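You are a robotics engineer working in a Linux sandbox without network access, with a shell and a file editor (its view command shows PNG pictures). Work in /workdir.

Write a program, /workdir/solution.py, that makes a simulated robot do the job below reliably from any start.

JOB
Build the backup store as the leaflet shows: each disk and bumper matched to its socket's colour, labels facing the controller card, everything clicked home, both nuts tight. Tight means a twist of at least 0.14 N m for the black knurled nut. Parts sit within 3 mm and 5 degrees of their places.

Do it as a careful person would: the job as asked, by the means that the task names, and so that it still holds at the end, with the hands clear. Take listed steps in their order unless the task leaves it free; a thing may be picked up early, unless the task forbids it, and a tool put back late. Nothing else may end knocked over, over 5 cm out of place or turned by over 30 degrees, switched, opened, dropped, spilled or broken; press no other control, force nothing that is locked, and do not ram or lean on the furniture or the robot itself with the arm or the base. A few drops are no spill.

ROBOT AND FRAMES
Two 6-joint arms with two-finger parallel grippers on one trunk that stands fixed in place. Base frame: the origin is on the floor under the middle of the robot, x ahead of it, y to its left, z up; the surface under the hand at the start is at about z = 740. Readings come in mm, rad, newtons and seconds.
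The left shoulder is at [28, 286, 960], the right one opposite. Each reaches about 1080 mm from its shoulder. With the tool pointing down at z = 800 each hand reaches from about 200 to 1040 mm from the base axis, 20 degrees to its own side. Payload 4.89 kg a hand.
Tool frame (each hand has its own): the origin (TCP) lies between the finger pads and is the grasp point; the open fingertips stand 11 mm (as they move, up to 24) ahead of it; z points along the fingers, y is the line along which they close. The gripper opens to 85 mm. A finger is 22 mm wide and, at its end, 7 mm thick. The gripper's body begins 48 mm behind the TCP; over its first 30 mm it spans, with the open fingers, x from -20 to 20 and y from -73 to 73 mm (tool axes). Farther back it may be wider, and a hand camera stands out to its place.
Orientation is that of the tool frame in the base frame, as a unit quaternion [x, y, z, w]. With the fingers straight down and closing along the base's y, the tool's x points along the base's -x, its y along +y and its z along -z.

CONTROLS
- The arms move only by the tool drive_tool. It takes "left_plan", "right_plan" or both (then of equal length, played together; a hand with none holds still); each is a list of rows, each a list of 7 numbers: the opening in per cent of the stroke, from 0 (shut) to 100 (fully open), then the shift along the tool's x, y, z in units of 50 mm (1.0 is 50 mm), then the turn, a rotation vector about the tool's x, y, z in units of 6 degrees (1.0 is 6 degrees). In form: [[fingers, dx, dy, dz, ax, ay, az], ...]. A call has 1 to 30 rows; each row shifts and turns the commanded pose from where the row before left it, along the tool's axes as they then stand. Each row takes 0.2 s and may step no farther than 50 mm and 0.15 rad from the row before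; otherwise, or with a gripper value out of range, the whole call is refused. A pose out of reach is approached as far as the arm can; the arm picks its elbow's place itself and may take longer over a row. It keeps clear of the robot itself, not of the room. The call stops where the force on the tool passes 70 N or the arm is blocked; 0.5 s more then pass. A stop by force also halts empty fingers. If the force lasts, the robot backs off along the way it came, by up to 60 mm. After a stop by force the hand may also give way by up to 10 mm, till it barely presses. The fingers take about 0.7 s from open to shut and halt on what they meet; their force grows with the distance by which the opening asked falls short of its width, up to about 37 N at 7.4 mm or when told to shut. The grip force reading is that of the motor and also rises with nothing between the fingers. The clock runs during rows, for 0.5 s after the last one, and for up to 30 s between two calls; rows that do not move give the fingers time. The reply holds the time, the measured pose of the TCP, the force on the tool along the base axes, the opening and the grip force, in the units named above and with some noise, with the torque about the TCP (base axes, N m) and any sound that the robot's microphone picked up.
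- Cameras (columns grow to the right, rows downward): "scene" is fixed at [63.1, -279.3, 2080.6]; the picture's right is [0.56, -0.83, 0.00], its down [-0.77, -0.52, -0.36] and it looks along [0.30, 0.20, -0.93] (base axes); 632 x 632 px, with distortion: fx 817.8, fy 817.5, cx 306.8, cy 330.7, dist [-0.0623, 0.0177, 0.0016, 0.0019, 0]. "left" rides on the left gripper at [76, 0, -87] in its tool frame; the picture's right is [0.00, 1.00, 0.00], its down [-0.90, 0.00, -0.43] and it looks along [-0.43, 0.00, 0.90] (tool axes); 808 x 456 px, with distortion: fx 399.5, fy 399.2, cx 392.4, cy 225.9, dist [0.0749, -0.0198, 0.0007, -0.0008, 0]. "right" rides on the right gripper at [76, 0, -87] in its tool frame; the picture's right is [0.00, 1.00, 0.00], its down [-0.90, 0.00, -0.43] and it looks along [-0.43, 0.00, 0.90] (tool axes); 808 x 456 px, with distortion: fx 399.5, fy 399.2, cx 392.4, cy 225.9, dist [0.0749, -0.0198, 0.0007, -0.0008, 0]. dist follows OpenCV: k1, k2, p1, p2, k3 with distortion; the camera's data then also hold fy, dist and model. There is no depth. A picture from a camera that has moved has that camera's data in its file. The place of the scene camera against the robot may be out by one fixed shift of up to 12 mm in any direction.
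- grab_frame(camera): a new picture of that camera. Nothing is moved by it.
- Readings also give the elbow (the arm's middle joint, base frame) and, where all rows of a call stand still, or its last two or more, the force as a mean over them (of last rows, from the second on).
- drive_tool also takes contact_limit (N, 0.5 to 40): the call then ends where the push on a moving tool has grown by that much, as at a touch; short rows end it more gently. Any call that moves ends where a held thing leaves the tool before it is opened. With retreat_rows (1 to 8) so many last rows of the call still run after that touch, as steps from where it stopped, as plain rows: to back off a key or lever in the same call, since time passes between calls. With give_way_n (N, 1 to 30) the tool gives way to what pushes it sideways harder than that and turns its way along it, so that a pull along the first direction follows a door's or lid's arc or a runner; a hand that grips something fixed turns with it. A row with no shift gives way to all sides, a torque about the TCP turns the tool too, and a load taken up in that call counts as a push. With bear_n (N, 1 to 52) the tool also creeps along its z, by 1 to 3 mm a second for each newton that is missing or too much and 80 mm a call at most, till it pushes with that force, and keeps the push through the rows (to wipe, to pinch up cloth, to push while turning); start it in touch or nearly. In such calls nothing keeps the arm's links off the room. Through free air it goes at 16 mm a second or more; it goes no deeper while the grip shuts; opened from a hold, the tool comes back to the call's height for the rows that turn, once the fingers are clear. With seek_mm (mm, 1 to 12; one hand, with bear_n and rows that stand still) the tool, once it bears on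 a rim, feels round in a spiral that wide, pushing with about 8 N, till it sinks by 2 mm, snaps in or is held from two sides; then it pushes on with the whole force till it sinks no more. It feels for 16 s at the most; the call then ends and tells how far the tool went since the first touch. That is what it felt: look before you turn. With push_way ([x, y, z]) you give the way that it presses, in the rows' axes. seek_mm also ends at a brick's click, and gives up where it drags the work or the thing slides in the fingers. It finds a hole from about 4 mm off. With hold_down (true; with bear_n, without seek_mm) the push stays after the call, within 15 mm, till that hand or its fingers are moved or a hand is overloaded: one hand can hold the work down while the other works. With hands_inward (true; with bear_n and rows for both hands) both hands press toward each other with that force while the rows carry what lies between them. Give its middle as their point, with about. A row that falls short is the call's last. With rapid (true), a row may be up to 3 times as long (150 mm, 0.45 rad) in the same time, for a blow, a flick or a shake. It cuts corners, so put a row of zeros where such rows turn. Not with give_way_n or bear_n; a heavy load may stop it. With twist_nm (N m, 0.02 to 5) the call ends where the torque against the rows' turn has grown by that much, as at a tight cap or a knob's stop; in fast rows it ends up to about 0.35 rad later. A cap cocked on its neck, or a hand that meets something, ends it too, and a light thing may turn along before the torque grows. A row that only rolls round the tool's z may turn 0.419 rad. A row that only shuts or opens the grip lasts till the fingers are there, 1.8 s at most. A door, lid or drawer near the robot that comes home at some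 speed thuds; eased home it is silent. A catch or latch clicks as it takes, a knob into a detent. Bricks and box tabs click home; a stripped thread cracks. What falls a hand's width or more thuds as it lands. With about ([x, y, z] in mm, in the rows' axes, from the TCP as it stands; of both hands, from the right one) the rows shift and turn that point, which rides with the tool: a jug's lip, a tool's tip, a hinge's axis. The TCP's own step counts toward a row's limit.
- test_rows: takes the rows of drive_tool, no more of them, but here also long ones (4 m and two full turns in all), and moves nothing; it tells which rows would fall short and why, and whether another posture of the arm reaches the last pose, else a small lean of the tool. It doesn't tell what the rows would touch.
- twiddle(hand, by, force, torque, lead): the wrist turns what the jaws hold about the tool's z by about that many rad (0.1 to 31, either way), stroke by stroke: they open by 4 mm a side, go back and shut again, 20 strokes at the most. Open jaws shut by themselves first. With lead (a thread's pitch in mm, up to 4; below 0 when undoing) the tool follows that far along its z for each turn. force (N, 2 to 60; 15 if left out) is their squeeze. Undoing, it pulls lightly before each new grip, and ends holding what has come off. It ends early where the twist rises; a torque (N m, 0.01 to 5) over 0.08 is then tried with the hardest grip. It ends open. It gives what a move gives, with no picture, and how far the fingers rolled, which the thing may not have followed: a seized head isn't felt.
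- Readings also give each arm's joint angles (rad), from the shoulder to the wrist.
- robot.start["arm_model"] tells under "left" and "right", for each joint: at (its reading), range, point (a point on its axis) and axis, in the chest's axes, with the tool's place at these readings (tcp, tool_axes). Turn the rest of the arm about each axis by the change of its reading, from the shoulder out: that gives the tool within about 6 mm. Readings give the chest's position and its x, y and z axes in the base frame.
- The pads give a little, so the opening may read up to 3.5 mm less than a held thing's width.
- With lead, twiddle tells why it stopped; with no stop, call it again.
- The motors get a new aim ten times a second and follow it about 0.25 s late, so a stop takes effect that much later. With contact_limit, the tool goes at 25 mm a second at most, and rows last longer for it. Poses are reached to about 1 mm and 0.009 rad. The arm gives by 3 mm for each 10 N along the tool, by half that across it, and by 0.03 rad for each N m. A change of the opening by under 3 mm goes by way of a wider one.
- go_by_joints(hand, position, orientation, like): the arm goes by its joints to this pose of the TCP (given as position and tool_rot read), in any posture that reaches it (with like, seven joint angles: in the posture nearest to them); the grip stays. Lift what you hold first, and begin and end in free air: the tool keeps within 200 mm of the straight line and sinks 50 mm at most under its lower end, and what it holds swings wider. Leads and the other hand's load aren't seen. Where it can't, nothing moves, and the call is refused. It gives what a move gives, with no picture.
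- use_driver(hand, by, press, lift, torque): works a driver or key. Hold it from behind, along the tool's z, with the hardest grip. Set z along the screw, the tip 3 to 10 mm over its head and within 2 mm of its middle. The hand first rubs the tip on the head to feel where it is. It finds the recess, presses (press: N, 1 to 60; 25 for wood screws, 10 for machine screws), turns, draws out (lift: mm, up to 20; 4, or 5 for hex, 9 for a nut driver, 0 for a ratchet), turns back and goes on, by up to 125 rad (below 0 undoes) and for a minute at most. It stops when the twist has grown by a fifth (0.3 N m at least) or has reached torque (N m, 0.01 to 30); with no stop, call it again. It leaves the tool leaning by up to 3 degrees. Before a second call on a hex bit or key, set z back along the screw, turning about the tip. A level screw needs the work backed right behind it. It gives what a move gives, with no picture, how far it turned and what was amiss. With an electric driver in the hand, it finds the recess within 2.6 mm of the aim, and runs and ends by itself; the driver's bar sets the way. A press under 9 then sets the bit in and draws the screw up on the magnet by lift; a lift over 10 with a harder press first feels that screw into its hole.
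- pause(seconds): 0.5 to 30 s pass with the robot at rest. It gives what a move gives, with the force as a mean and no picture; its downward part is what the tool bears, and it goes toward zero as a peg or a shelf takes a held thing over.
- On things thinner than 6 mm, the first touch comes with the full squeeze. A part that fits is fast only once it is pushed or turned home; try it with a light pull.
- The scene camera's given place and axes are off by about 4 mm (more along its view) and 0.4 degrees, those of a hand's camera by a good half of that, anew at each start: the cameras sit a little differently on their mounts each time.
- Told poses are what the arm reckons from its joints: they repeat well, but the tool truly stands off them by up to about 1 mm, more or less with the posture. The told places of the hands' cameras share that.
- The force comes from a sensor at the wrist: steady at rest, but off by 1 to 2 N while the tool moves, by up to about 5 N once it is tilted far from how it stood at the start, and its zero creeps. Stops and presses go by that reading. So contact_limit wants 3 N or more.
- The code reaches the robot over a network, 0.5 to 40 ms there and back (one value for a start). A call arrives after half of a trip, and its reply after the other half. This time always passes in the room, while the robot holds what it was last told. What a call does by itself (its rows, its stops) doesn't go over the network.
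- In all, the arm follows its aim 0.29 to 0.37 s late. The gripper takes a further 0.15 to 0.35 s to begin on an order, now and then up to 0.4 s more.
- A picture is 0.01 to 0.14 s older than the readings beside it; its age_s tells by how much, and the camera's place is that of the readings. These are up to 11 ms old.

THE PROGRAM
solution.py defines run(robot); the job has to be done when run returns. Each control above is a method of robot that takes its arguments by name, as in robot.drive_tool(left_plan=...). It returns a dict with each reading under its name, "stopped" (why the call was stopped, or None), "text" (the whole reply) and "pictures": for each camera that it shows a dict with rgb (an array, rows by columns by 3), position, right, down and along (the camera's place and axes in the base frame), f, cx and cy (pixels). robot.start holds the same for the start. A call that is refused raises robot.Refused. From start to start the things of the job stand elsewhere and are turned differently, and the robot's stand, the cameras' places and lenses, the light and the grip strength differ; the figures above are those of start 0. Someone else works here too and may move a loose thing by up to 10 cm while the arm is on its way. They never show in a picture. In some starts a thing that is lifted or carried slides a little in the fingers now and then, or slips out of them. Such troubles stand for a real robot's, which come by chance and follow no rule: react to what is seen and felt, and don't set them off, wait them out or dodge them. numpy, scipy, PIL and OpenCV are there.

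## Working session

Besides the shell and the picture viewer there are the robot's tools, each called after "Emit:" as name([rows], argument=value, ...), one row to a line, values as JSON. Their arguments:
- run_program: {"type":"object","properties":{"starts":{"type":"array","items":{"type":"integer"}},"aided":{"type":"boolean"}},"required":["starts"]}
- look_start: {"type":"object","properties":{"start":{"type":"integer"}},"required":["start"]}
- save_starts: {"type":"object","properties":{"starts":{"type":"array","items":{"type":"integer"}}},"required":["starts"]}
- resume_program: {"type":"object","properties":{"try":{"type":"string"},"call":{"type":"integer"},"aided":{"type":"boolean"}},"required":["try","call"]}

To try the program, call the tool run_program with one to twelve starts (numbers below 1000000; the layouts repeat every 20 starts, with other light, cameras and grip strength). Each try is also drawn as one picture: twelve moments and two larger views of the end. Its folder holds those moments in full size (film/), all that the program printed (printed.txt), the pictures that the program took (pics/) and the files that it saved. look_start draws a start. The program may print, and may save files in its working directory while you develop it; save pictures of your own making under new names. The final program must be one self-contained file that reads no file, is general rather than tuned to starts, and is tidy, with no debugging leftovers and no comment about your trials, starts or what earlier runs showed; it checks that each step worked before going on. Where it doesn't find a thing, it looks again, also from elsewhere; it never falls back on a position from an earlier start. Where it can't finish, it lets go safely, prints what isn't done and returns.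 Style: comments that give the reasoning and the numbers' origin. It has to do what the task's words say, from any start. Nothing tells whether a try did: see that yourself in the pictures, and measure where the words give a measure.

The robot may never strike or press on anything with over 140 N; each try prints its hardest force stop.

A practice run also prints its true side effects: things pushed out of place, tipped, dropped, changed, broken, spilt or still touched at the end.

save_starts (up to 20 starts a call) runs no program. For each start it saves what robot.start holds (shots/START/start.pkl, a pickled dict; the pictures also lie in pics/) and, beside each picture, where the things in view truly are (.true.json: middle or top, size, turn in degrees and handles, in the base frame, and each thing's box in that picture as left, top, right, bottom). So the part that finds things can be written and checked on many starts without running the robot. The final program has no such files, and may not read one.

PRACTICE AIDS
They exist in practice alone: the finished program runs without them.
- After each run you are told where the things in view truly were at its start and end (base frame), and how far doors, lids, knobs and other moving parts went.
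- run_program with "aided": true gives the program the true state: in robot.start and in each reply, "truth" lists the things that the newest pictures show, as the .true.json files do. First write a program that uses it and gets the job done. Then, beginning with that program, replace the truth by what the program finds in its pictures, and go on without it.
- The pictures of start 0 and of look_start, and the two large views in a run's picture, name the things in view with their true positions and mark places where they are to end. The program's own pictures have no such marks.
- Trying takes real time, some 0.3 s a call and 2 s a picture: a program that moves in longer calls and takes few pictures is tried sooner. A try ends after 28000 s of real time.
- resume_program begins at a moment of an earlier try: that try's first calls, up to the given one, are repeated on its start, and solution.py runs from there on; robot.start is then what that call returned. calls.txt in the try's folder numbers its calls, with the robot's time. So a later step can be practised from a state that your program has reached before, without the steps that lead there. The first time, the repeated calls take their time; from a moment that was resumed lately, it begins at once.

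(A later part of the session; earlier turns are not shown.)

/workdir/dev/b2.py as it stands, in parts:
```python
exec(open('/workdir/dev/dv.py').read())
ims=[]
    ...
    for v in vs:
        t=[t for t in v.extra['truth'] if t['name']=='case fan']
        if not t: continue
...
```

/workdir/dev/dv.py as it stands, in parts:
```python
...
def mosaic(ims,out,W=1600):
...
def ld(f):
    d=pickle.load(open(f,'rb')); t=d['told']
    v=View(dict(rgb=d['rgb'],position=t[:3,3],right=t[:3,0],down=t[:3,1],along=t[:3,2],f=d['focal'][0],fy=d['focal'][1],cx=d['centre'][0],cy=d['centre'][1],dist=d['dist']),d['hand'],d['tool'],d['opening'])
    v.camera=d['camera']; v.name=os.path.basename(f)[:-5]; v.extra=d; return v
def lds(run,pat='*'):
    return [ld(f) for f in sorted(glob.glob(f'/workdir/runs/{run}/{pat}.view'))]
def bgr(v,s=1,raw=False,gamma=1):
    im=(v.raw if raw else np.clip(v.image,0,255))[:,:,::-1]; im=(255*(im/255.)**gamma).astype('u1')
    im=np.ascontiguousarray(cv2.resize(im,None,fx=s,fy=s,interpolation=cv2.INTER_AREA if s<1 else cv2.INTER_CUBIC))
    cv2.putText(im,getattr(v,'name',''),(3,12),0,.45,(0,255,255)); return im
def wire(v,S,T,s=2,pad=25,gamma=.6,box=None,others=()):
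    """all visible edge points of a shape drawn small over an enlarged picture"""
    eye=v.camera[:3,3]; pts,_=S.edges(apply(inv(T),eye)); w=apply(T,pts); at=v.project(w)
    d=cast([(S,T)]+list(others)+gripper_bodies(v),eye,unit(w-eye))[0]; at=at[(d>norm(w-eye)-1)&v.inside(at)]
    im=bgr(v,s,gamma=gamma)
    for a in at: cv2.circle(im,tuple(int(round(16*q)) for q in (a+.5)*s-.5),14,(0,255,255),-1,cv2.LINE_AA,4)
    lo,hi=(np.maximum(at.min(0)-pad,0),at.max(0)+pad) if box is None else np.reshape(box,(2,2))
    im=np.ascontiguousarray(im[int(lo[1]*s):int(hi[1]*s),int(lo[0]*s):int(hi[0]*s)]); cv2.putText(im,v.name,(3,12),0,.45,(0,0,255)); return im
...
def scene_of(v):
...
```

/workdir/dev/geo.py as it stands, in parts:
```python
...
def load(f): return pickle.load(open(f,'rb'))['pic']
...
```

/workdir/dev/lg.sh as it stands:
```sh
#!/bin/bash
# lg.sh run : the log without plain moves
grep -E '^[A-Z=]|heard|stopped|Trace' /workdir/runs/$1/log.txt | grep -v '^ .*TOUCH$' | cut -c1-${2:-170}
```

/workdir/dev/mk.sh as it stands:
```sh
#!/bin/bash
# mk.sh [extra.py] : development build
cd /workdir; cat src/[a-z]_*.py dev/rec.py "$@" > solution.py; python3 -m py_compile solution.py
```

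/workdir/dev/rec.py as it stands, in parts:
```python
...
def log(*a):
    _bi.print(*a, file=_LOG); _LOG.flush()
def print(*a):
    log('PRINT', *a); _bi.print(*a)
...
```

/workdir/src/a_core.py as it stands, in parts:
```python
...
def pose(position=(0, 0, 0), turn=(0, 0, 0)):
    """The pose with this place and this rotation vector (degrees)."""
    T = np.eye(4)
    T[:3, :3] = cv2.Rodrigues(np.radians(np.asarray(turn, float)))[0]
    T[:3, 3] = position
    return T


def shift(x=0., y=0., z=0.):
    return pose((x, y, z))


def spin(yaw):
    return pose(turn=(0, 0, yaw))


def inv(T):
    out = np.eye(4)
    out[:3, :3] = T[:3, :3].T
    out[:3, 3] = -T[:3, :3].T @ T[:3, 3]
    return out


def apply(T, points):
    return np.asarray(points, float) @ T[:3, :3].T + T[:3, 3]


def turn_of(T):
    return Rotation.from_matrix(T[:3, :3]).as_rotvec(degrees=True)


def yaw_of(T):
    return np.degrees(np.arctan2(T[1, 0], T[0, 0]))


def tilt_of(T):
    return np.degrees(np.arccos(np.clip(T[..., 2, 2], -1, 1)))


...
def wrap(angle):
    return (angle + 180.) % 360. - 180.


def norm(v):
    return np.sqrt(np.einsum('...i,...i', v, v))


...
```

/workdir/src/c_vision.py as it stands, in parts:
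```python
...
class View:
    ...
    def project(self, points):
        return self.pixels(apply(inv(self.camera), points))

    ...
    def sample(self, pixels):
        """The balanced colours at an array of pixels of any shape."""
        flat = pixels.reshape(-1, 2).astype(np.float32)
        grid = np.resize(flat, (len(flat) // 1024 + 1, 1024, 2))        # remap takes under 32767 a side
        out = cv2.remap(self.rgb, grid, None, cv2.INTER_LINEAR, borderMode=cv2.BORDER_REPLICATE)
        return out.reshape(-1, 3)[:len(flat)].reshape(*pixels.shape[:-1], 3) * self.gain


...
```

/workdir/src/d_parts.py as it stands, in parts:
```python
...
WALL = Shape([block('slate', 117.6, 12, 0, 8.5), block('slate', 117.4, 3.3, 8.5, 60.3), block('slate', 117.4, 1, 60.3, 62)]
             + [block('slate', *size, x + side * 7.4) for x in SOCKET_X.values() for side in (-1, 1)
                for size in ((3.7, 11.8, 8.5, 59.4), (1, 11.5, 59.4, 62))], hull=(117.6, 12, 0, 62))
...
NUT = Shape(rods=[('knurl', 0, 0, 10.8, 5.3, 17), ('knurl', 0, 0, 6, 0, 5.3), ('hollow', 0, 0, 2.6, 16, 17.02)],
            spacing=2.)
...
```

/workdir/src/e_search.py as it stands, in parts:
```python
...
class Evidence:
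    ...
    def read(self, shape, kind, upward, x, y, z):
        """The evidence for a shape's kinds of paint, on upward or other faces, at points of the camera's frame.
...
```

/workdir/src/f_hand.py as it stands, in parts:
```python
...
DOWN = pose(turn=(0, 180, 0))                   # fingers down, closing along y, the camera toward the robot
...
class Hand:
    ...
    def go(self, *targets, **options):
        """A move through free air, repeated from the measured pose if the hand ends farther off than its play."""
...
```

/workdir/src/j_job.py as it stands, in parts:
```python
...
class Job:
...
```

View /workdir/v/a.png

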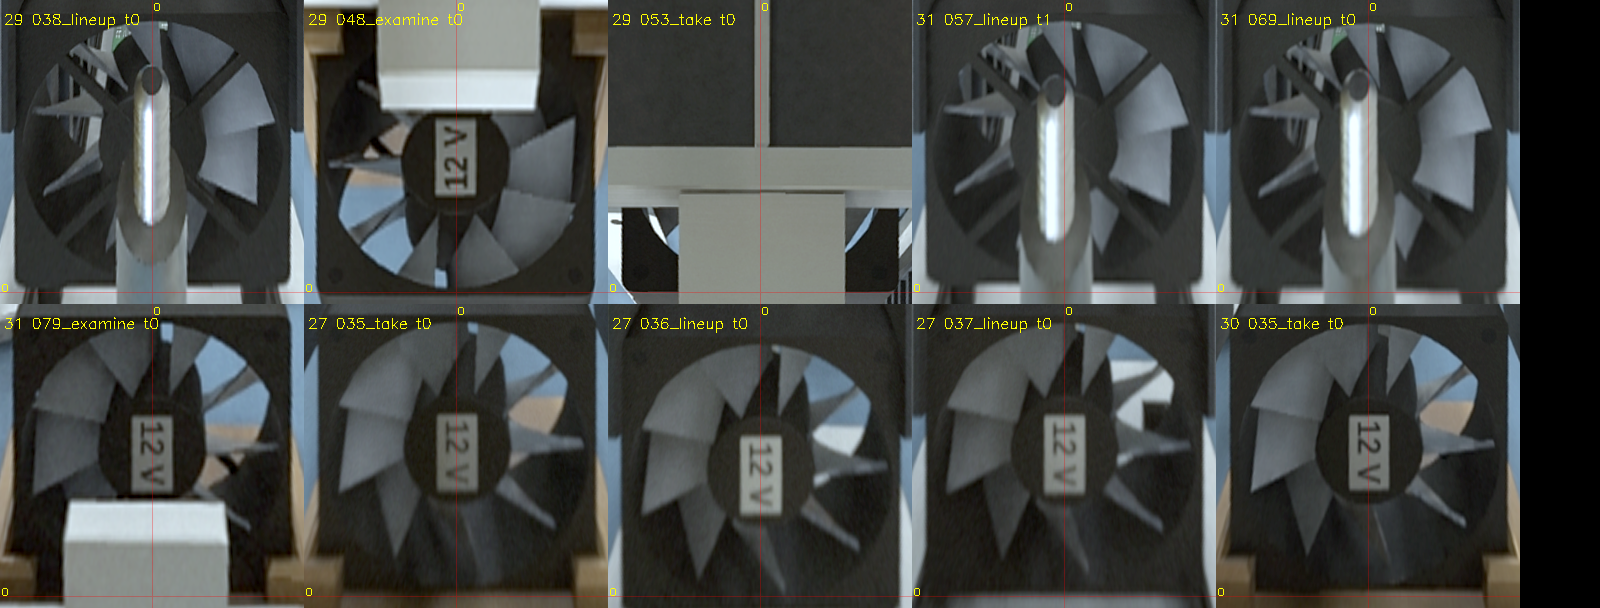

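```bash
cd /workdir; export OMP_NUM_THREADS=1; cat > dev/b3.py <<'E'
exec(open('/workdir/dev/dv.py').read())
out=[]
for run in sorted(os.listdir('runs')):
    if run[:3] not in ('011','012','013','014'): continue
    for f in sorted(glob.glob(f'runs/{run}/*fan_*.view')):
        try: v=ld(f); sc=scene_of(v)
        except Exception as e: continue
        t=[t for t in v.extra['truth'] if t['name']=='case fan']
        if not t: continue
        t=t[0]; pl=v.extra['plan']; p=sc.parts[3]
        if pl is None or pl['part']!=3 and 'examine' not in v.name: continue
        T=v.tool@pl['held'] if 'lineup' in v.name else pl['pick'] if ('inspect' in v.name or 'take' in v.name) else sc.base@pl['put'] if 'confirm' in v.name else p.pose
        if T is None: continue
        out.append((run,v.name,f,T,t))
pickle.dump(out,open('v/fan.pk','wb')); print(len(out))
acc=[];ims=[]
for run,name,f,T,t in out:
    if t['tilt']>3 or tilt_of(T)>3: continue
    if abs(wrap(yaw_of(T)-t['yaw']))>90: T=T@spin(180)
    v=ld(f); eye=apply(inv(T),v.camera[:3,3])-(7.7,0,35); c=eye[0]/norm(eye)
    if c<.3: continue
    y,z=np.meshgrid(np.arange(-14,14.1,.25),35-np.arange(-14,14.1,.25)); P=apply(T,np.stack([0*y+7.7,y,z],-1))
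    im=v.sample(v.project(P)).mean(-1).astype('f4')
    tp=np.zeros((89,89),'f4'); tp[6:83,24:65]=1
    r=cv2.matchTemplate(im,tp,cv2.TM_CCOEFF_NORMED); i,j=np.unravel_index(r.argmax(),r.shape)
    if r.max()>.6: w=im[i:i+89,j:j+89]; acc.append(w/w[6:83,24:65].mean()); ims.append(cv2.cvtColor(np.uint8(np.clip(acc[-1]*170,0,255)),cv2.COLOR_GRAY2BGR)); cv2.putText(ims[-1],name[10:13],(0,10),0,.35,(0,255,255))
m=np.mean(acc,0); print(len(acc)); print(np.c_[11-np.arange(89)/4,m[:,34:55].mean(1)][::2].T.round(2))
mosaic([cv2.resize(cv2.cvtColor(np.uint8(np.clip(m*170,0,255)),cv2.COLOR_GRAY2BGR),None,fx=3,fy=3)]+ims[:49],'v/a.png')
E
python3 dev/b3.py
```

```text
539
63
[[ 11.    10.5   10.     9.5    9.     8.5    8.     7.5    7.     6.5    6.     5.5    5.     4.5    4.     3.5    3.     2.5    2.     1.5    1.     0.5    0.
   -0.5   -1.    -1.5   -2.    -2.5   -3.    -3.5   -4.    -4.5   -5.    -5.5   -6.    -6.5   -7.    -7.5   -8.    -8.5   -9.    -9.5  -10.   -10.5  -11.  ]
 [  0.27   0.31   0.4    0.62   0.91   1.12   1.15   1.11   1.02   0.88   0.73   0.77   0.94   1.06   1.1    1.05   0.94   0.85   0.83   0.82   0.8    0.84   0.97
    1.09   1.15   1.17   1.18   1.15   1.07   0.96   0.88   0.86   0.87   0.87   0.84   0.85   0.91   1.01   1.05   1.01   0.85   0.64   0.47   0.36   0.31]]
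```

View /workdir/v/a.png

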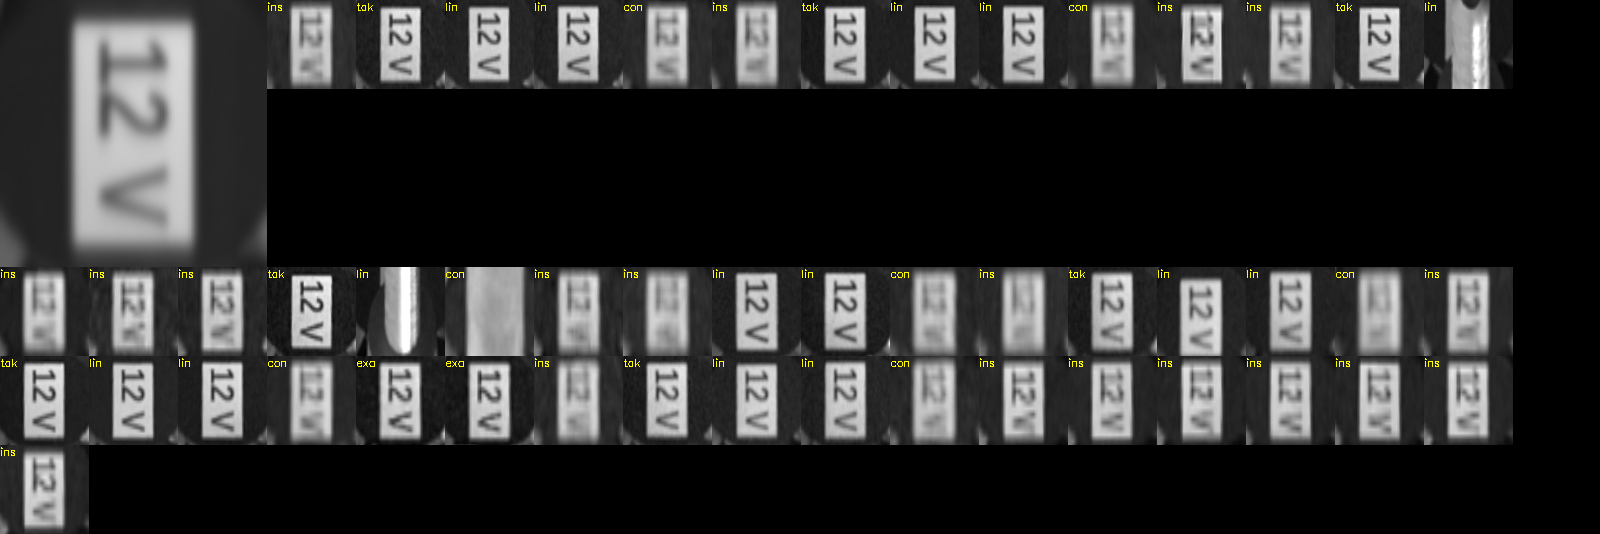

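```bash
cd /workdir; echo 31; dev/lg.sh 014_start31 170 | awk '/== wall/{f=1} /== fan/{f=0} f' | grep -v '^BASE' | head -60; echo 29;  dev/lg.sh 014_start29 170 | grep -B3 -A9 "not between"
```

```text
31
== wall call 80 cpu 60
INSPECT wall ['1.37', '1.37'] moved (-0.1,0.1,0.0 / 0.0,-0.0,0.1) true [ 0.3  0.3 -0. ] dyaw -0 tilt 0
TAKE wall left seats w12 cost 0.2 lean 0 m7 ['1.21'] opening 11.6
HOLD wall MOVED (0.4,0.0,9.3 / -0.1,0.1,0.1) 0.67 slid 0.99 swung 0.00 true [ 0.3  0.1 -0.4] dyaw -0 tilt 0
HOLD wall same (1.4,0.0,7.9 / -0.6,1.0,0.2) 0.94 slid 0.78 swung 0.00 true [-0.5 -2.2 -2.2] dyaw -0 tilt 0
SEEK at gap 6.9
PUSH wall False gap 4.7 
HOLD wall same (1.2,-0.0,8.1 / -0.6,-0.6,0.5) 1.01 slid 0.86 swung 0.86 true [-0.7 -1.5 -1.1] dyaw -0 tilt 4
HOLD wall same (1.6,0.0,7.6 / -0.4,-0.7,0.4) 0.96 slid 0.79 swung 0.85 true [-0.2 -1.1 -1.3] dyaw -0 tilt 1
SEEK at gap 6.8
 262 l 436.5,107.7,825.3 h-88 e0.0,1.3,-5.5/-0.4,0.6,0.3 F1,-0,7 M0.11,0.04,-0.01 w11.6 q32 the left tool went since the first touch: [-0.4, 1.4, -3.7] | heard: snap | st
PUSH wall True gap 1.3 click
CONFIRM wall ['0.79 (-0.7,1.4,0.3 / 1.3,0.3,-0.1)'] true [-0.6  0.8  0.1] dyaw 1 tilt 0 False
== wall call 134 cpu 73
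INSPECT wall ['1.49', '1.48'] moved (0.5,0.0,-0.0 / 0.0,-0.0,0.1) true [ 0.3 -0.4 -0. ] dyaw 0 tilt 0
TAKE wall left seats w12 cost -0.0 lean 0 m7 ['1.34'] opening 0.0
PRINT wall: the fingers did not close on it
== wall call 153 cpu 75
SIGHT cpu 9 ['1.29', '1.60', '1.60', '1.52', '1.35', '1.27', '0.09'] ['true [ 0.1 -0.2 -0.3] dyaw 0 tilt 0'] {'name': 'grooved wall', 'centre': [255.0, 320.0, 771.0], 'si
EXAMINE 1.57 (255.0,324.9,759.8 / -4.0,2.1,86.8) tilt 4 true [  0.6  -7.  -19.7] dyaw 0 tilt 0
SEARCH cpu 11 wall (255.0,324.9,759.8 / -4.0,2.1,86.8) true [  0.6  -7.  -19.7] dyaw 0 tilt 0
INSPECT wall ['1.48', '1.47'] moved (0.0,0.0,-0.1 / 0.1,0.2,0.0) true [  0.6  -7.1 -19.6] dyaw 0 tilt 0
TAKE wall left seats w12 cost 0.2 lean 26 m7 ['0.47'] opening 12.0
HOLD wall same (0.2,-0.3,0.3 / -1.0,-0.3,-0.2) 0.63 slid 0.64 swung 0.00 true [ -1.8  -4.4 -19. ] dyaw 1 tilt 8
HOLD wall MOVED (-9.2,0.2,12.3 / 0.2,0.7,-0.2) 0.51 slid 0.63 swung 0.00 true [-2.  -3.6 -4. ] dyaw -1 tilt 5
SEEK at gap 10.5
PUSH wall False gap 4.3 
HOLD wall MOVED (-18.8,0.2,35.6 / -0.3,36.7,-0.3) 0.59 slid 0.65 swung 0.80 true [  0.3 -24.5  15.3] dyaw -1 tilt 4
HOLD wall MOVED (-24.0,0.6,34.2 / -0.1,18.8,-0.6) 0.58 slid 0.55 swung 0.80 true [-2.8  0.  25.2] dyaw -0 tilt 40
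HOLD wall same (-23.8,0.6,33.7 / -0.1,18.6,-0.6) 0.79 slid 0.78 swung 0.75 true [ 5.1  0.2 23.8] dyaw -0 tilt 22
PRINT wall: it has swung in the fingers
== wall call 251 cpu 97
INSPECT wall ['1.52', '1.51'] moved (2.0,0.8,0.0 / 0.0,0.0,0.0) true [-0.  -0.2 -0. ] dyaw -0 tilt 0
TAKE wall left seats w12 cost -0.0 lean 0 m7 ['1.18'] opening 11.6
HOLD wall same (-0.2,-0.0,-1.2 / -0.1,0.0,0.1) 0.95 slid 0.74 swung 0.00 true [ 0.4 -0.   0. ] dyaw 0 tilt 0
HOLD wall same (0.1,0.0,-1.5 / -0.1,0.7,0.1) 0.92 slid 0.78 swung 0.00 true [ 0.5 -0.4 -0.2] dyaw 0 tilt 0
SEEK at gap 5.9
 479 l 361.2,107.1,809.6 h-89 e-0.5,0.7,-5.5/0.1,0.5,0.3 F-0,1,6 M0.04,-0.02,-0.01 w11.6 q32 the left tool went since the first touch: [-1.0, 0.1, -4.5] | heard: snap | s
PUSH wall True gap 0.4 click
CONFIRM wall ['0.99 (0.7,-0.7,0.3 / -1.0,-0.3,0.4)'] true [-0.6  0.4  0.1] dyaw -0 tilt 0 False
29
== green bumper call 600 cpu 150
INSPECT green bumper ['1.80', '1.79'] moved (0.2,0.1,-0.0 / 0.0,-0.0,-0.2) true [ 0.5 -0.1  0.1] dyaw -0 tilt 0
TAKE green bumper right seats w76 cost 0.8 lean 0 m7 ['-0.41'] opening 83.2
PRINT green bumper: it is not between the fingers
== green bumper call 617 cpu 153
SIGHT cpu 9 ['1.92', '1.92', '1.59', '1.53', '1.92', '1.63', '0.22'] ['true [-0.2  0.2  0.8] dyaw -0 tilt 0'] {'name': 'green bumper', 'centre': [443.0, -129.0, 747.0], '
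EXAMINE 1.86 (443.1,-129.2,739.9 / 0.3,0.2,-117.1) tilt 0 true [-0.1  0.2  0.2] dyaw 0 tilt 0
SEARCH cpu 12 green bumper (443.1,-129.2,740.0 / 0.0,0.0,-117.1) true [-0.1  0.2  0.1] dyaw 0 tilt 0
INSPECT green bumper ['1.84', '1.84'] moved (0.1,-0.1,0.0 / 0.0,0.0,-0.1) true [-0.   0.2  0.1] dyaw 0 tilt 0
TAKE green bumper right seats w76 cost 0.8 lean 0 m7 ['1.60'] opening 76.0
HOLD green bumper same (-0.7,-0.0,1.4 / -0.1,-0.7,0.2) 1.48 slid 0.88 swung 0.00 true [ 0.2 -0.3  0.3] dyaw 0 tilt 0
BASE 0.79 (-0.1,-0.1,0.2 / 0.0,0.0,-0.0)
HOLD green bumper same (0.4,-0.0,0.0 / -0.1,-0.1,0.2) 1.31 slid 0.89 swung 0.00 true [-0.7  0.4 -0.2] dyaw 0 tilt 1
```

```bash
cd /workdir; for s in 30 35; do echo $s; dev/lg.sh 014_start$s 170 | awk '/== nut/{f=1} f' | grep -v '^BASE'; done; grep -h TIGHTEN runs/014_*/log.txt | tr '\n' ';'
```

```text
30
== nut call 593 cpu 137
INSPECT nut ['1.67', '1.67'] moved (0.5,0.2,-0.0 / 0.0,-0.0,-1.8) true -
TAKE nut left seats w22 cost 0.9 lean 0 m7 ['-0.05'] opening 35.6
PRINT nut: it is not between the fingers
== nut call 607 cpu 139
SIGHT cpu 12 ['1.41', '1.38', '1.36', '1.38', '1.41', '1.34', '-0.32'] ['true -'] None
EXAMINE 1.72 (424.2,238.4,740.2 / 0.5,-0.2,89.4) tilt 0 true -
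SEARCH cpu 16 nut (424.3,238.3,740.0 / 0.0,-0.0,89.4) true -
INSPECT nut ['1.64', '1.64'] moved (0.0,0.2,-0.0 / 0.0,0.0,-90.0) true -
TAKE nut left seats w22 cost 0.9 lean 0 m7 ['1.35'] opening 20.5
HOLD nut same (-0.8,0.1,-1.0 / -0.1,-0.4,-0.0) 1.05 slid 0.31 swung 0.00 true -
HOLD nut same (-0.7,0.1,-1.1 / -0.1,-0.4,-0.0) 1.08 slid 0.40 swung 0.00 true -
PUSH nut True gap 4.3 
 1242 l 477.1,145.0,904.0 h-34 e0.1,0.1,0.1/-0.7,-0.4,-137.8 F-1,-1,0 M0.08,-0.14,-0.01 w31.7 q0 fingers rolled: 3.543 | strokes: 4 | stopped: the twist at the wrist rose
TIGHTEN True gap 2.0
== nut call 667 cpu 161
INSPECT nut ['1.62', '1.63'] moved (0.0,-0.5,0.0 / 0.0,0.0,-0.0) true -
TAKE nut right seats w22 cost 0.9 lean 0 m7 ['1.37'] opening 22.0
HOLD nut same (0.1,0.1,1.0 / -0.0,-0.1,-0.0) 1.20 slid 0.92 swung 0.00 true -
HOLD nut same (0.2,0.1,1.0 / -0.0,-0.1,-0.0) 1.25 slid 0.57 swung 0.00 true -
PUSH nut True gap 4.6 
 1455 r 469.0,-83.1,905.7 h-2 e0.8,-0.0,-0.3/0.1,-0.0,-119.1 F-0,-1,-1 M0.10,0.01,0.04 w33.7 q0 fingers rolled: 4.66 | strokes: 4 | stopped: the twist at the wrist rose t
TIGHTEN True gap 1.8
PRINT The store is built.
END cpu 166 mem 301
35
== nut call 597 cpu 132
INSPECT nut ['1.66', '1.67'] moved (-0.1,0.0,-0.0 / -0.0,-0.0,-135.0) true -
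TAKE nut right seats w22 cost 0.9 lean 0 m7 ['1.24'] opening 20.3
HOLD nut same (-0.6,-0.1,-0.7 / -0.0,-0.1,0.0) 1.19 slid 0.48 swung 0.00 true -
HOLD nut same (-0.6,-0.1,-0.8 / 0.0,-0.1,0.0) 1.19 slid 0.46 swung 0.00 true -
PUSH nut True gap 3.9 
 1140 r 568.8,-9.0,903.6 h10 e1.1,0.0,-0.1/0.7,0.2,-136.4 F-1,-1,0 M0.11,-0.08,0.00 w31.5 q0 fingers rolled: 3.543 | strokes: 4 | stopped: the twist at the wrist rose to 
TIGHTEN True gap 0.8
== nut call 634 cpu 137
INSPECT nut ['1.66', '1.65'] moved (-0.6,-0.3,-0.0 / 0.0,0.0,-0.3) true -
TAKE nut right seats w22 cost 0.9 lean 0 m7 ['-0.32'] opening 35.9
PRINT nut: it is not between the fingers
== nut call 649 cpu 138
SIGHT cpu 9 ['1.35', '1.39', '1.42', '1.34', '1.37', '1.41', '0.17'] ['true -'] None
EXAMINE 1.21 (432.7,-455.2,745.4 / 68.5,-32.8,129.6) tilt 59 true -
SEARCH cpu 12 nut (432.7,-455.2,745.4 / 68.6,-26.8,122.5) true -
INSPECT nut ['1.19', '1.22'] moved (0.3,0.4,0.2 / 0.4,0.3,0.2) true -
TAKE nut right seats w22 cost 1.5 lean 58 m7 ['1.05'] opening 21.3
HOLD nut MOVED (19.7,-0.3,14.3 / -0.1,-58.8,-0.1) 0.75 slid 0.81 swung 1.39 true -
HOLD nut same (19.9,-0.5,14.1 / -0.3,-58.9,-0.2) 1.35 slid 0.22 swung 1.27 true -
HOLD nut same (19.8,-0.5,14.1 / -0.3,-58.8,-0.2) 1.17 slid 0.12 swung 1.19 true -
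PRINT nut: it has swung in the fingers
== nut call 714 cpu 156
INSPECT nut ['1.48', '0.98'] moved (-0.0,-5.8,1.8 / 0.0,5.9,179.9) true -
TAKE nut right RELAY w22 cost 1.1 lean 45 m7 ['1.31'] opening 20.3
HOLD nut same (-0.0,-0.5,0.9 / -0.1,0.0,0.1) 1.20 slid 0.23 swung 0.76 true -
HOLD nut same (0.2,-0.2,0.5 / -0.2,0.1,0.2) 1.14 slid 0.17 swung 0.75 true -
== nut call 746 cpu 161
INSPECT nut ['1.62', '1.62'] moved (-0.3,-0.1,0.0 / -0.0,-0.0,-87.8) true -
TAKE nut right seats w22 cost 0.9 lean 0 m7 ['1.27'] opening 20.3
HOLD nut same (0.3,-0.1,-0.2 / 0.0,-0.1,0.0) 1.10 slid 0.36 swung 0.00 true -
HOLD nut same (0.3,-0.1,-0.3 / 0.1,-0.0,0.0) 1.13 slid 0.41 swung 0.00 true -
PUSH nut True gap 4.8 
 1550 r 556.5,-236.9,905.1 h13 e0.6,-0.1,0.1/0.5,0.3,-156.4 F-1,-0,0 M0.04,-0.09,-0.01 w31.5 q0 fingers rolled: 4.224 | strokes: 4 | stopped: the twist at the wrist rose 
TIGHTEN True gap 2.6
PRINT The store is built.
END cpu 166 mem 302
TIGHTEN True gap 2.0;TIGHTEN True gap -0.2;TIGHTEN True gap 1.8;TIGHTEN True gap 1.0;TIGHTEN True gap 2.0;TIGHTEN True gap 1.8;TIGHTEN True gap 1.5;TIGHTEN True gap 2.5;TIGHTEN True gap 2.0;TIGHTEN True gap 1.9;TIGHTEN True gap 1.8;TIGHTEN True gap 1.3;TIGHTEN True gap 0.8;TIGHTEN True gap 2.6;
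```

```bash
cd /workdir; export OMP_NUM_THREADS=1; ls runs/014_start31 | grep wall | tr '\n' ' '; ls runs/014_start35 | grep nut | tr '\n' ' '; cat > dev/b4.py <<'E'
exec(open('/workdir/dev/dv.py').read())
ims=[]
vs=lds('014_start31','*wall_*')
k=[i for i,v in enumerate(vs) if 'searchfor' in v.name][0]
ims.append(bgr(vs[k-1],.66)); ims.append(bgr(vs[k-2],.66)); ims.append(bgr(vs[k],.66))
T=pose((255.0,324.9,759.8),(-4.0,2.1,86.8))
for v in [v for v in vs if 'examine' in v.name][:4]: ims.append(wire(v,WALL,T,s=1.5,pad=30)); 
print([t for t in v.extra['truth'] if 'wall' in t['name']])
T=pose((432.7,-455.2,745.4),(68.5,-32.8,129.6))
for v in lds('014_start35','*nut_examine'): ims.append(wire(v,NUT,T,s=3,pad=20))
mosaic(ims,'v/a.png')
E
python3 dev/b4.py
```

```text
021_l_wall_inspect.view 022_l_wall_inspect.view 023_l_wall_take.view 024_l_wall_lineup.view 025_l_wall_lineup.view 026_l_wall_lineup.view 027_l_wall_lineup.view 028_l_wall_confirm.view 029_l_wall_inspect.view 030_l_wall_inspect.view 031_l_wall_take.view 032_l_wall_searchfor.view 033_l_wall_searchfor.view 034_l_wall_searchfor.view 035_l_wall_searchfor.view 036_l_wall_examine.view 037_l_wall_examine.view 038_l_wall_examine.view 039_l_wall_examine.view 040_l_wall_inspect.view 041_l_wall_inspect.view 042_l_wall_take.view 043_l_wall_lineup.view 044_l_wall_lineup.view 045_l_wall_lineup.view 046_l_wall_lineup.view 047_l_wall_lineup.view 048_l_wall_inspect.view 049_l_wall_inspect.view 050_l_wall_take.view 051_l_wall_lineup.view 052_l_wall_lineup.view 053_l_wall_confirm.view 105_r_nut_inspect.view 106_r_nut_inspect.view 107_r_nut_take.view 108_r_nut_lineup.view 109_r_nut_lineup.view 110_r_nut_inspect.view 111_r_nut_inspect.view 112_r_nut_take.view 113_r_nut_searchfor.view 114_r_nut_searchfor.view 115_r_nut_searchfor.view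 116_r_nut_searchfor.view 117_r_nut_examine.view 118_r_nut_examine.view 119_r_nut_examine.view 120_r_nut_examine.view 121_r_nut_inspect.view 122_r_nut_inspect.view 123_r_nut_take.view 124_r_nut_lineup.view 125_r_nut_lineup.view 126_r_nut_lineup.view 127_r_nut_inspect.view 128_r_nut_inspect.view 129_r_nut_take.view 130_r_nut_lineup.view 131_r_nut_lineup.view 132_r_nut_inspect.view 133_r_nut_inspect.view 134_r_nut_take.view 135_r_nut_lineup.view 136_r_nut_lineup.view [{'name': 'grooved wall', 'centre': [255.0, 320.0, 771.0], 'size': [118.0, 12.0, 62.0], 'yaw': -93.0, 'tilt': 0, 'foot_top_z': [740.0, 802.0]}, {'name': 'grooved wall', 'centre': [436.0, 109.0, 783.0], 'size': [118.0, 12.0, 62.0], 'yaw': -88.0, 'tilt': 0, 'foot_top_z': [752.0, 814.0]}]
```

View /workdir/v/a.png

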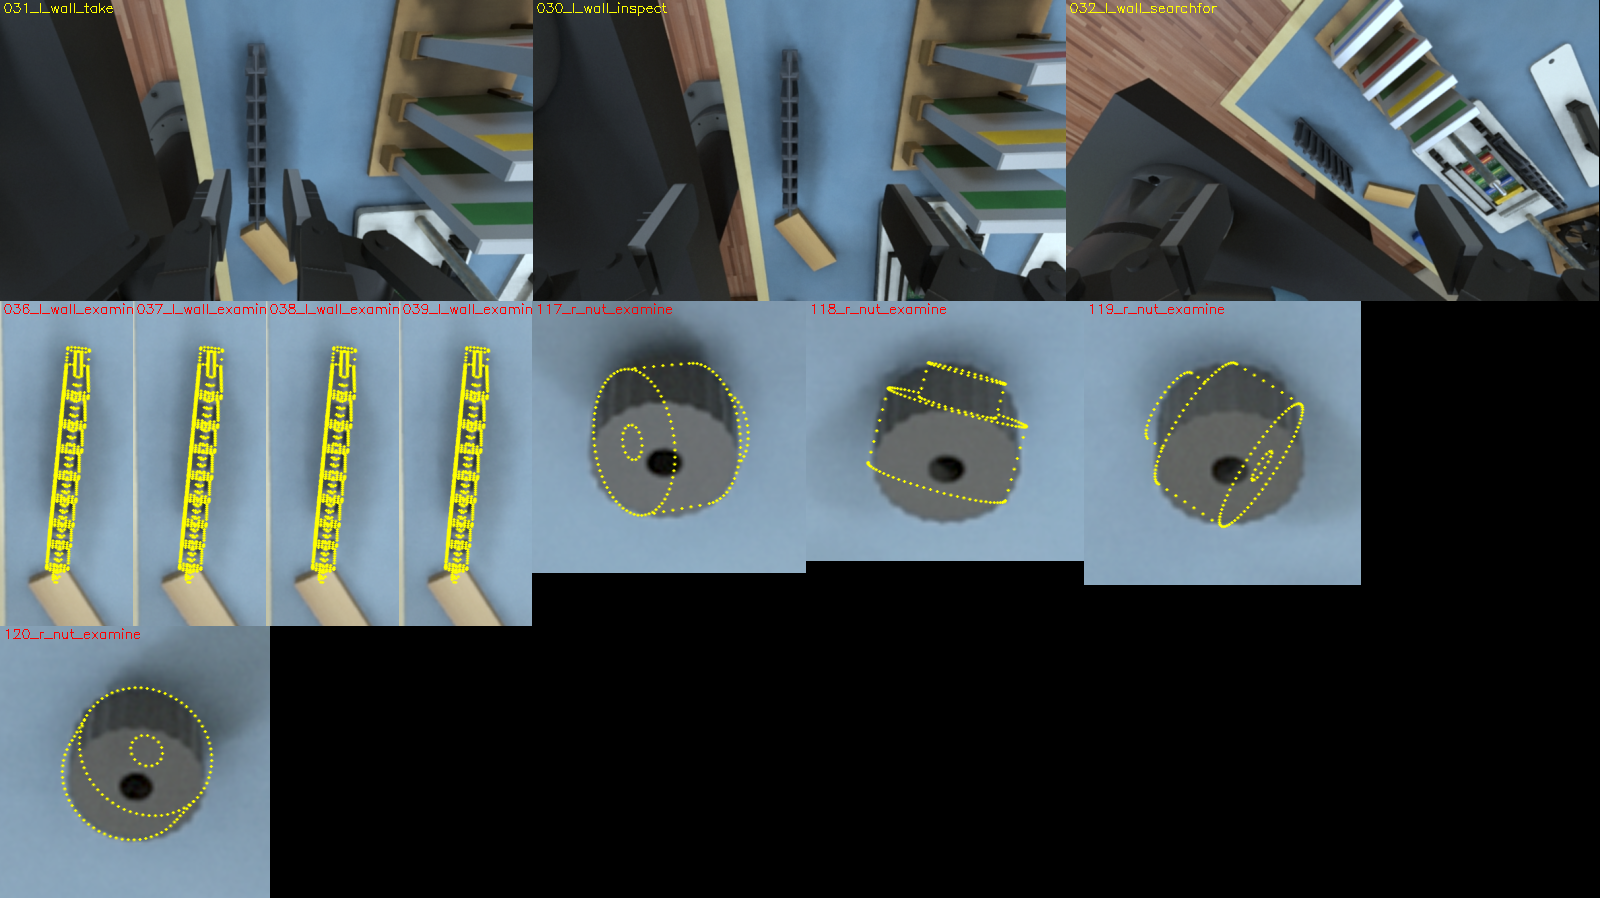

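```bash
cd /workdir; awk '/look 028/{f=1} /look 043/{f=0} f' runs/014_start31/log.txt | cut -c1-330 | head -70
```

```text
  look 028_l_wall_confirm call 134
BASE 0.84 (-0.5,-0.1,0.1 / 0.0,0.0,0.1)
CONFIRM wall ['0.79 (-0.7,1.4,0.3 / 1.3,0.3,-0.1)'] true [-0.6  0.8  0.1] dyaw 1 tilt 0 False
== wall call 134 cpu 73
 275 l 245.7,313.0,908.4 h-7 e6.9,-9.4,9.3/-0.2,0.0,3.5 F0,-0,-0 M0.04,0.00,-0.01 w84.8 q0 
 276 l 245.9,312.9,908.5 h-7 e7.1,-9.5,9.4/-0.3,0.1,3.6 F0,-0,-1 M0.04,0.01,0.00 w84.8 q0 
 276 l 245.9,312.9,908.5 h-7 e7.1,-9.5,9.4/-0.3,0.1,3.6 F0,-0,-1 M0.06,0.07,0.00 w84.8 q0 
 277 l 245.9,312.9,908.5 h-7 e0.0,0.0,0.0/0.0,0.0,0.0 F1,-0,-1 M0.07,0.10,0.00 w84.8 q0 
  look 029_l_wall_inspect call 139
 281 l 255.6,326.6,876.8 h-93 e0.5,-0.0,0.3/-0.1,-0.6,-0.2 F0,-0,0 M0.04,0.00,0.01 w84.8 q0 
 282 l 255.6,326.6,876.8 h-93 e0.5,-0.0,0.3/-0.1,-0.6,-0.3 F-0,-0,0 M0.04,-0.07,0.01 w84.8 q0 
  look 030_l_wall_inspect call 142
INSPECT wall ['1.49', '1.48'] moved (0.5,0.0,-0.0 / 0.0,-0.0,0.1) true [ 0.3 -0.4 -0. ] dyaw 0 tilt 0
 284 l 254.8,320.5,856.6 h-93 e-0.1,0.2,17.9/-0.4,-0.4,0.0 F0,0,0 M0.02,0.06,0.00 w26.0 q0 
 285 l 254.7,320.4,855.6 h-93 e-0.2,0.1,16.9/-0.4,-0.4,0.0 F0,-1,-0 M0.08,0.04,0.01 w26.0 q0 
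 286 l 254.7,320.4,855.7 h-93 e-0.2,0.2,17.0/-0.5,-0.5,0.0 F0,-0,-0 M0.05,0.03,0.00 w26.0 q0 
 287 l 254.7,320.4,855.7 h-93 e-0.5,0.5,57.0/-0.5,-0.5,0.0 F0,-0,-0 M0.06,0.01,0.01 w26.0 q0 
 288 l 254.7,320.4,855.7 h-93 e-1.5,1.5,114.0/-1.0,-0.9,0.0 F-0,-0,-0 M0.09,-0.01,0.01 w26.0 q0 
 288 l 254.7,320.4,855.7 h-93 e-2.9,3.0,171.0/-1.5,-1.4,0.0 F0,-1,-0 M0.10,0.00,-0.01 w26.0 q0 
 289 l 254.7,320.4,855.7 h-93 e-4.9,5.0,227.9/-2.0,-1.9,0.0 F0,-0,-0 M0.07,0.04,0.00 w26.0 q0 
  look 031_l_wall_take call 150
 291 l 254.7,320.4,855.7 h-93 e-4.9,5.0,227.9/-2.0,-1.9,0.0 F0,-1,0 M0.09,0.07,-0.01 w0.0 q26 
TAKE wall left seats w12 cost -0.0 lean 0 m7 ['1.34'] opening 0.0
 292 l 254.7,320.4,855.7 h-93 e-4.9,5.0,227.9/-2.0,-1.9,0.0 F0,-1,0 M0.10,0.03,0.00 w18.8 q0 
 294 l 254.1,320.2,895.4 h-93 e-6.4,5.9,227.5/-2.0,-1.9,0.0 F0,0,-0 M-0.02,0.00,-0.01 w18.8 q0 
PRINT wall: the fingers did not close on it
== wall call 153 cpu 75
 298 l 330.3,411.4,1233.0 h-135 e-15.3,15.3,226.6/-2.5,0.1,0.3 F-0,-0,-0 M0.07,-0.03,0.01 w85.3 q0 
 300 l 336.8,403.2,1005.9 h-135 e-1.4,0.3,0.3/0.0,-0.3,0.2 F0,-1,-0 M0.16,0.06,0.00 w85.3 q0 
 301 l 336.8,403.1,1005.9 h-135 e-1.4,0.2,0.3/0.0,-0.3,0.2 F0,-1,-0 M0.10,0.01,0.01 w85.3 q0 
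  look 032_l_wall_searchfor call 157
 304 l 250.7,402.8,1006.7 h-88 e57.4,-53.6,1.0/3.7,-0.1,42.8 F1,0,-0 M0.03,0.14,0.00 w85.3 q0 
 304 l 251.0,402.7,1006.5 h-88 e57.4,-54.1,0.7/3.8,-0.0,43.0 F0,0,-0 M0.01,0.04,0.01 w85.3 q0 
 305 l 251.0,402.7,1006.5 h-88 e57.4,-54.1,0.7/3.8,-0.0,43.0 F1,0,-0 M-0.01,0.14,0.00 w85.3 q0 
 306 l 251.0,402.7,1006.5 h-88 e0.0,0.0,0.0/0.0,0.0,0.0 F0,0,-1 M-0.03,0.08,0.00 w85.3 q0 
  look 033_l_wall_searchfor call 162
 307 l 251.0,402.7,1006.5 h-88 e67.1,-170.9,1.0/10.9,0.4,132.7 F0,0,-1 M-0.01,0.08,0.00 w85.3 q0 
 308 l 251.0,402.7,1006.5 h-88 e67.1,-170.9,1.0/10.9,0.4,132.7 F0,0,-1 M-0.01,0.06,0.00 w85.3 q0 
 309 l 251.0,402.7,1006.5 h-88 e67.1,-170.9,1.0/10.9,0.4,132.7 F0,0,-0 M0.02,0.06,0.00 w85.3 q0 
 310 l 251.0,402.7,1006.5 h-88 e0.0,0.0,0.0/0.0,0.0,0.0 F0,0,-1 M0.00,0.06,-0.01 w85.3 q0 
  look 034_l_wall_searchfor call 167
 311 l 251.0,402.7,1006.5 h-88 e-48.0,-181.1,1.9/-10.8,-0.6,-137.0 F0,0,-0 M0.00,0.06,-0.01 w85.3 q0 
 312 l 251.0,402.7,1006.5 h-88 e-48.3,-181.0,1.9/-10.8,-0.6,-136.9 F1,0,-1 M-0.02,0.07,-0.02 w85.3 q0 
 312 l 251.0,402.7,1006.5 h-88 e-48.3,-181.0,1.9/-10.8,-0.6,-136.9 F1,0,-1 M0.00,0.13,-0.02 w85.3 q0 
 313 l 251.0,402.7,1006.5 h-88 e0.0,0.0,0.0/0.0,0.0,0.0 F1,0,-1 M-0.02,0.11,-0.01 w85.3 q0 
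  look 035_l_wall_searchfor call 172
SIGHT cpu 9 ['1.29', '1.60', '1.60', '1.52', '1.35', '1.27', '0.09'] ['true [ 0.1 -0.2 -0.3] dyaw 0 tilt 0'] {'name': 'grooved wall', 'centre': [255.0, 320.0, 771.0], 'size': [118.0, 12.0, 62.0], 'yaw': -93.0, 'tilt': 0, 'foot_top_z': [740.0, 802.0]}
 323 l 251.0,402.7,1006.5 h-88 e-8.6,16.8,126.9/-0.4,7.8,-5.8 F0,0,-0 M-0.07,0.05,0.00 w85.3 q0 
 324 l 251.0,402.7,1006.5 h-88 e-8.6,16.8,126.9/-0.4,7.8,-5.8 F0,0,-0 M-0.04,0.07,-0.01 w85.3 q0 
 325 l 251.0,402.7,1006.5 h-88 e-8.6,16.8,126.9/-0.4,7.8,-5.8 F0,0,-0 M-0.03,0.02,0.00 w85.3 q0 
 326 l 251.0,402.7,1006.5 h-88 e0.0,0.0,0.0/0.0,0.0,0.0 F0,0,-0 M-0.03,0.03,0.00 w85.3 q0 
  look 036_l_wall_examine call 177
 326 l 251.0,402.7,1006.5 h-88 e85.1,-52.0,116.3/12.9,6.7,83.3 F0,0,-1 M-0.05,0.04,-0.01 w85.3 q0 
 327 l 251.0,402.7,1006.5 h-88 e85.1,-52.0,116.3/12.9,6.7,83.3 F0,-0,-0 M0.01,0.04,0.00 w85.3 q0 
 328 l 251.0,402.7,1006.5 h-88 e85.1,-52.0,116.3/12.9,6.7,83.3 F0,0,-0 M-0.02,0.02,0.00 w85.3 q0 
 329 l 251.0,402.7,1006.5 h-88 e0.0,0.0,0.0/0.0,0.0,0.0 F0,0,-0 M-0.06,0.04,-0.01 w85.3 q0 
  look 037_l_wall_examine call 182
 330 l 251.0,402.7,1006.5 h-88 e15.5,-145.0,104.5/26.1,1.2,172.3 F0,0,-0 M-0.06,0.02,-0.01 w85.3 q0 
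 331 l 251.0,402.7,1006.5 h-88 e15.5,-145.0,104.5/26.1,1.2,172.3 F0,0,-0 M-0.08,0.02,0.00 w85.3 q0 
 332 l 251.0,402.7,1006.5 h-88 e15.5,-145.0,104.5/26.1,1.2,172.3 F0,0,-0 M-0.07,0.00,0.00 w85.3 q0 
 333 l 251.0,402.7,1006.5 h-88 e0.0,0.0,0.0/0.0,0.0,0.0 F0,0,-0 M-0.07,0.02,0.01 w85.3 q0 
  look 038_l_wall_examine call 187
 334 l 251.0,402.7,1006.5 h-88 e-25.8,-94.3,96.9/-18.2,3.0,-129.5 F0,1,-0 M-0.10,0.03,0.00 w85.3 q0 
 335 l 251.0,402.7,1006.5 h-88 e-78.2,-76.1,115.1/-14.0,5.5,-94.8 F0,0,-0 M-0.07,0.03,0.01 w85.3 q0 
 335 l 251.0,402.7,1006.5 h-88 e-25.8,-94.3,96.9/-18.2,3.0,-129.5 F0,0,-0 M-0.03,0.05,0.00 w85.3 q0 
 336 l 251.0,402.7,1006.5 h-88 e-78.2,-76.1,115.1/-14.0,5.5,-94.8 F0,0,-0 M-0.01,0.05,0.00 w85.3 q0 
 337 l 251.0,402.7,1006.5 h-88 e-25.8,-94.3,96.9/-18.2,3.0,-129.5 F0,0,-0 M-0.04,0.05,0.00 w85.3 q0 
 338 l 251.0,402.7,1006.5 h-88 e-78.2,-76.1,115.1/-14.0,5.5,-94.8 F0,0,-0 M-0.06,0.03,0.00 w85.3 q0 
 339 l 251.0,402.7,1006.5 h-88 e0.0,0.0,0.0/0.0,0.0,0.0 F0,0,-0 M-0.06,0.03,0.00 w85.3 q0 
  look 039_l_wall_examine call 195
```

```bash
cd /workdir; ls runs/014_start31 | grep -v view | head -20; sed -n 140,152p runs/014_start31/calls.txt | cut -c1-260; python3 - <<'E'
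import pickle,numpy as np
s=pickle.load(open('/workdir/shots/0/start.pkl','rb'))
np.set_printoptions(precision=2,suppress=True)
for k,v in s['arm_model']['left'].items(): print(k,np.array(v).round(2).tolist())
E
```

```text
calls.txt
film
film.png
log.txt
pics
printed.txt
solution.py
state_0044.pk
state_0080.pk
state_0134.pk
state_0153.pk
state_0251.pk
state_0287.pk
state_0325.pk
state_0365.pk
state_0403.pk
state_0409.pk
state_0478.pk
state_0516.pk
state_0522.pk
140 280.8 s drive_tool
141 281.8 s drive_tool
142 281.8 s grab_frame
143 284.3 s drive_tool
144 285.1 s drive_tool
145 286.0 s drive_tool
146 286.8 s drive_tool
147 287.6 s drive_tool
148 288.5 s drive_tool
149 289.3 s drive_tool
150 289.3 s grab_frame
151 290.8 s drive_tool
152 292.0 s drive_tool
at [0.24, 0.12, 0.0, 1.78, 1.9, 1.57, 0.24]
range [[-2.97, 2.97], [-1.66, 1.95], [0.0, 0.0], [0.03, 2.86], [-1.15, 4.76], [-2.97, 2.97], [-3.05, 3.05]]
point [[60.0, 420.0, 0.0], [27.8, 285.8, 0.0], [27.8, 285.8, 0.0], [105.9, 401.8, 422.2], [467.1, 315.1, 297.0], [437.5, 191.6, 297.0], [534.8, 168.2, 197.1]]
axis [[0.0, 0.0, -1.0], [0.23, 0.97, 0.0], [0.0, 0.0, 0.0], [0.23, 0.97, 0.0], [-0.23, -0.97, 0.0], [0.97, -0.23, 0.0], [-0.0, 0.0, 1.0]]Traceback (most recent call last):
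  File "<stdin>", line 4, in <module>
numpy._core._exceptions._UFuncOutputCastingError: Cannot cast ufunc 'multiply' output from dtype('float64') to dtype('bool') with casting rule 'same_kind'
```

```bash
cd /workdir; cat > dev/x_near.py <<'E'


def run(robot):
    job = Job(robot); hand = job.arms.hands[0]; R = hand.robot.r
    def row(T):
        s = inv(hand.goal) @ T
        return [100., *map(float, s[:3, 3] / 50), *map(float, turn_of(s) / 6)]
    hand.go(shift(400, 330, 1100) @ DOWN)
    for p, h in (((255, 320, 856), -93), ((255, 320, 815), -93), ((255, 320, 815), 0), ((255, 320, 815), 87), ((195, 456, 1006), -45), ((255, 320, 1100), 0)):
        T = shift(*p) @ spin(h) @ DOWN
        r = R.test_rows(left_plan=[row(T)])
        log('TEST', p, h, {k: v for k, v in r.items() if k != 'pictures'})
    T = shift(255, 320, 900) @ spin(-93) @ DOWN
    hand.go(T)
    r = R.drive_tool(left_plan=[[100, 0, 0, .5, 0, 0, 0]] * 3)
    log('REPLY', r['text'], r['stopped'])
    r = R.drive_tool(left_plan=[[100, 0, 0, -.5, 0, 0, 0]] * 1)
    log('REPLY', r['text'], r['stopped'])
E
dev/mk.sh dev/x_near.py
```

```text
(no output)
```

Emit:
run_program(starts=[0], aided=true)

```text
start 0: the program ran to its end; ended at 9 s after 10 calls; force stops 0; side effects: none; picture: runs/015_start0/film.png
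truly, at the start (base frame, mm): drive store base middle [484.0, -30.0, 814.0], turned -89.0 degrees; case fan middle [513.0, -241.0, 781.0], turned -90.0 degrees; white dust filter middle [513.0, -295.0, 790.0], turned -90.0 degrees; top bar middle [613.0, 171.0, 753.0], turned 86.0 degrees; drive backplane middle [354.0, -13.0, 754.0], turned -87.0 degrees; grooved wall middle [346.0, 228.0, 771.0], turned -103.0 degrees; grooved wall middle [414.0, 197.0, 771.0], turned -71.0 degrees; red controller card middle [513.0, -353.0, 786.0], turned -90.0 degrees; red banded hard disk middle [513.0, 232.0, 796.0], turned -88.0 degrees; green banded hard disk middle [516.0, 148.0, 796.0], turned -88.0 degrees; blue banded hard disk middle [512.0, 273.0, 796.0], turned -88.0 degrees; yellow banded hard disk middle [514.0, 190.0, 796.0], turned -88.0 degrees; red bumper middle [383.0, -264.0, 747.0], turned -98.0 degrees; green bumper middle [646.0, -344.0, 747.0], turned -89.0 degrees; blue bumper middle [607.0, -272.0, 747.0], turned -161.0 degrees; yellow bumper middle [364.0, -388.0, 747.0], turned -127.0 degrees
truly, at the end (base frame, mm): drive store base middle [484.0, -30.0, 814.0], turned -89.0 degrees; case fan middle [513.0, -241.0, 781.0], turned -90.0 degrees; white dust filter middle [513.0, -295.0, 790.0], turned -90.0 degrees; top bar middle [613.0, 171.0, 753.0], turned 86.0 degrees; drive backplane middle [354.0, -13.0, 754.0], turned -87.0 degrees; grooved wall middle [346.0, 228.0, 771.0], turned -103.0 degrees; grooved wall middle [414.0, 197.0, 771.0], turned -71.0 degrees; red controller card middle [513.0, -353.0, 786.0], turned -90.0 degrees; red banded hard disk middle [513.0, 232.0, 796.0], turned -88.0 degrees; green banded hard disk middle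 [516.0, 148.0, 796.0], turned -88.0 degrees; blue banded hard disk middle [512.0, 273.0, 796.0], turned -88.0 degrees; yellow banded hard disk middle [514.0, 190.0, 796.0], turned -88.0 degrees; red bumper middle [383.0, -264.0, 747.0], turned -98.0 degrees; green bumper middle [646.0, -344.0, 747.0], turned -89.0 degrees; blue bumper middle [607.0, -272.0, 747.0], turned -161.0 degrees; yellow bumper middle [364.0, -388.0, 747.0], turned -127.0 degrees
```

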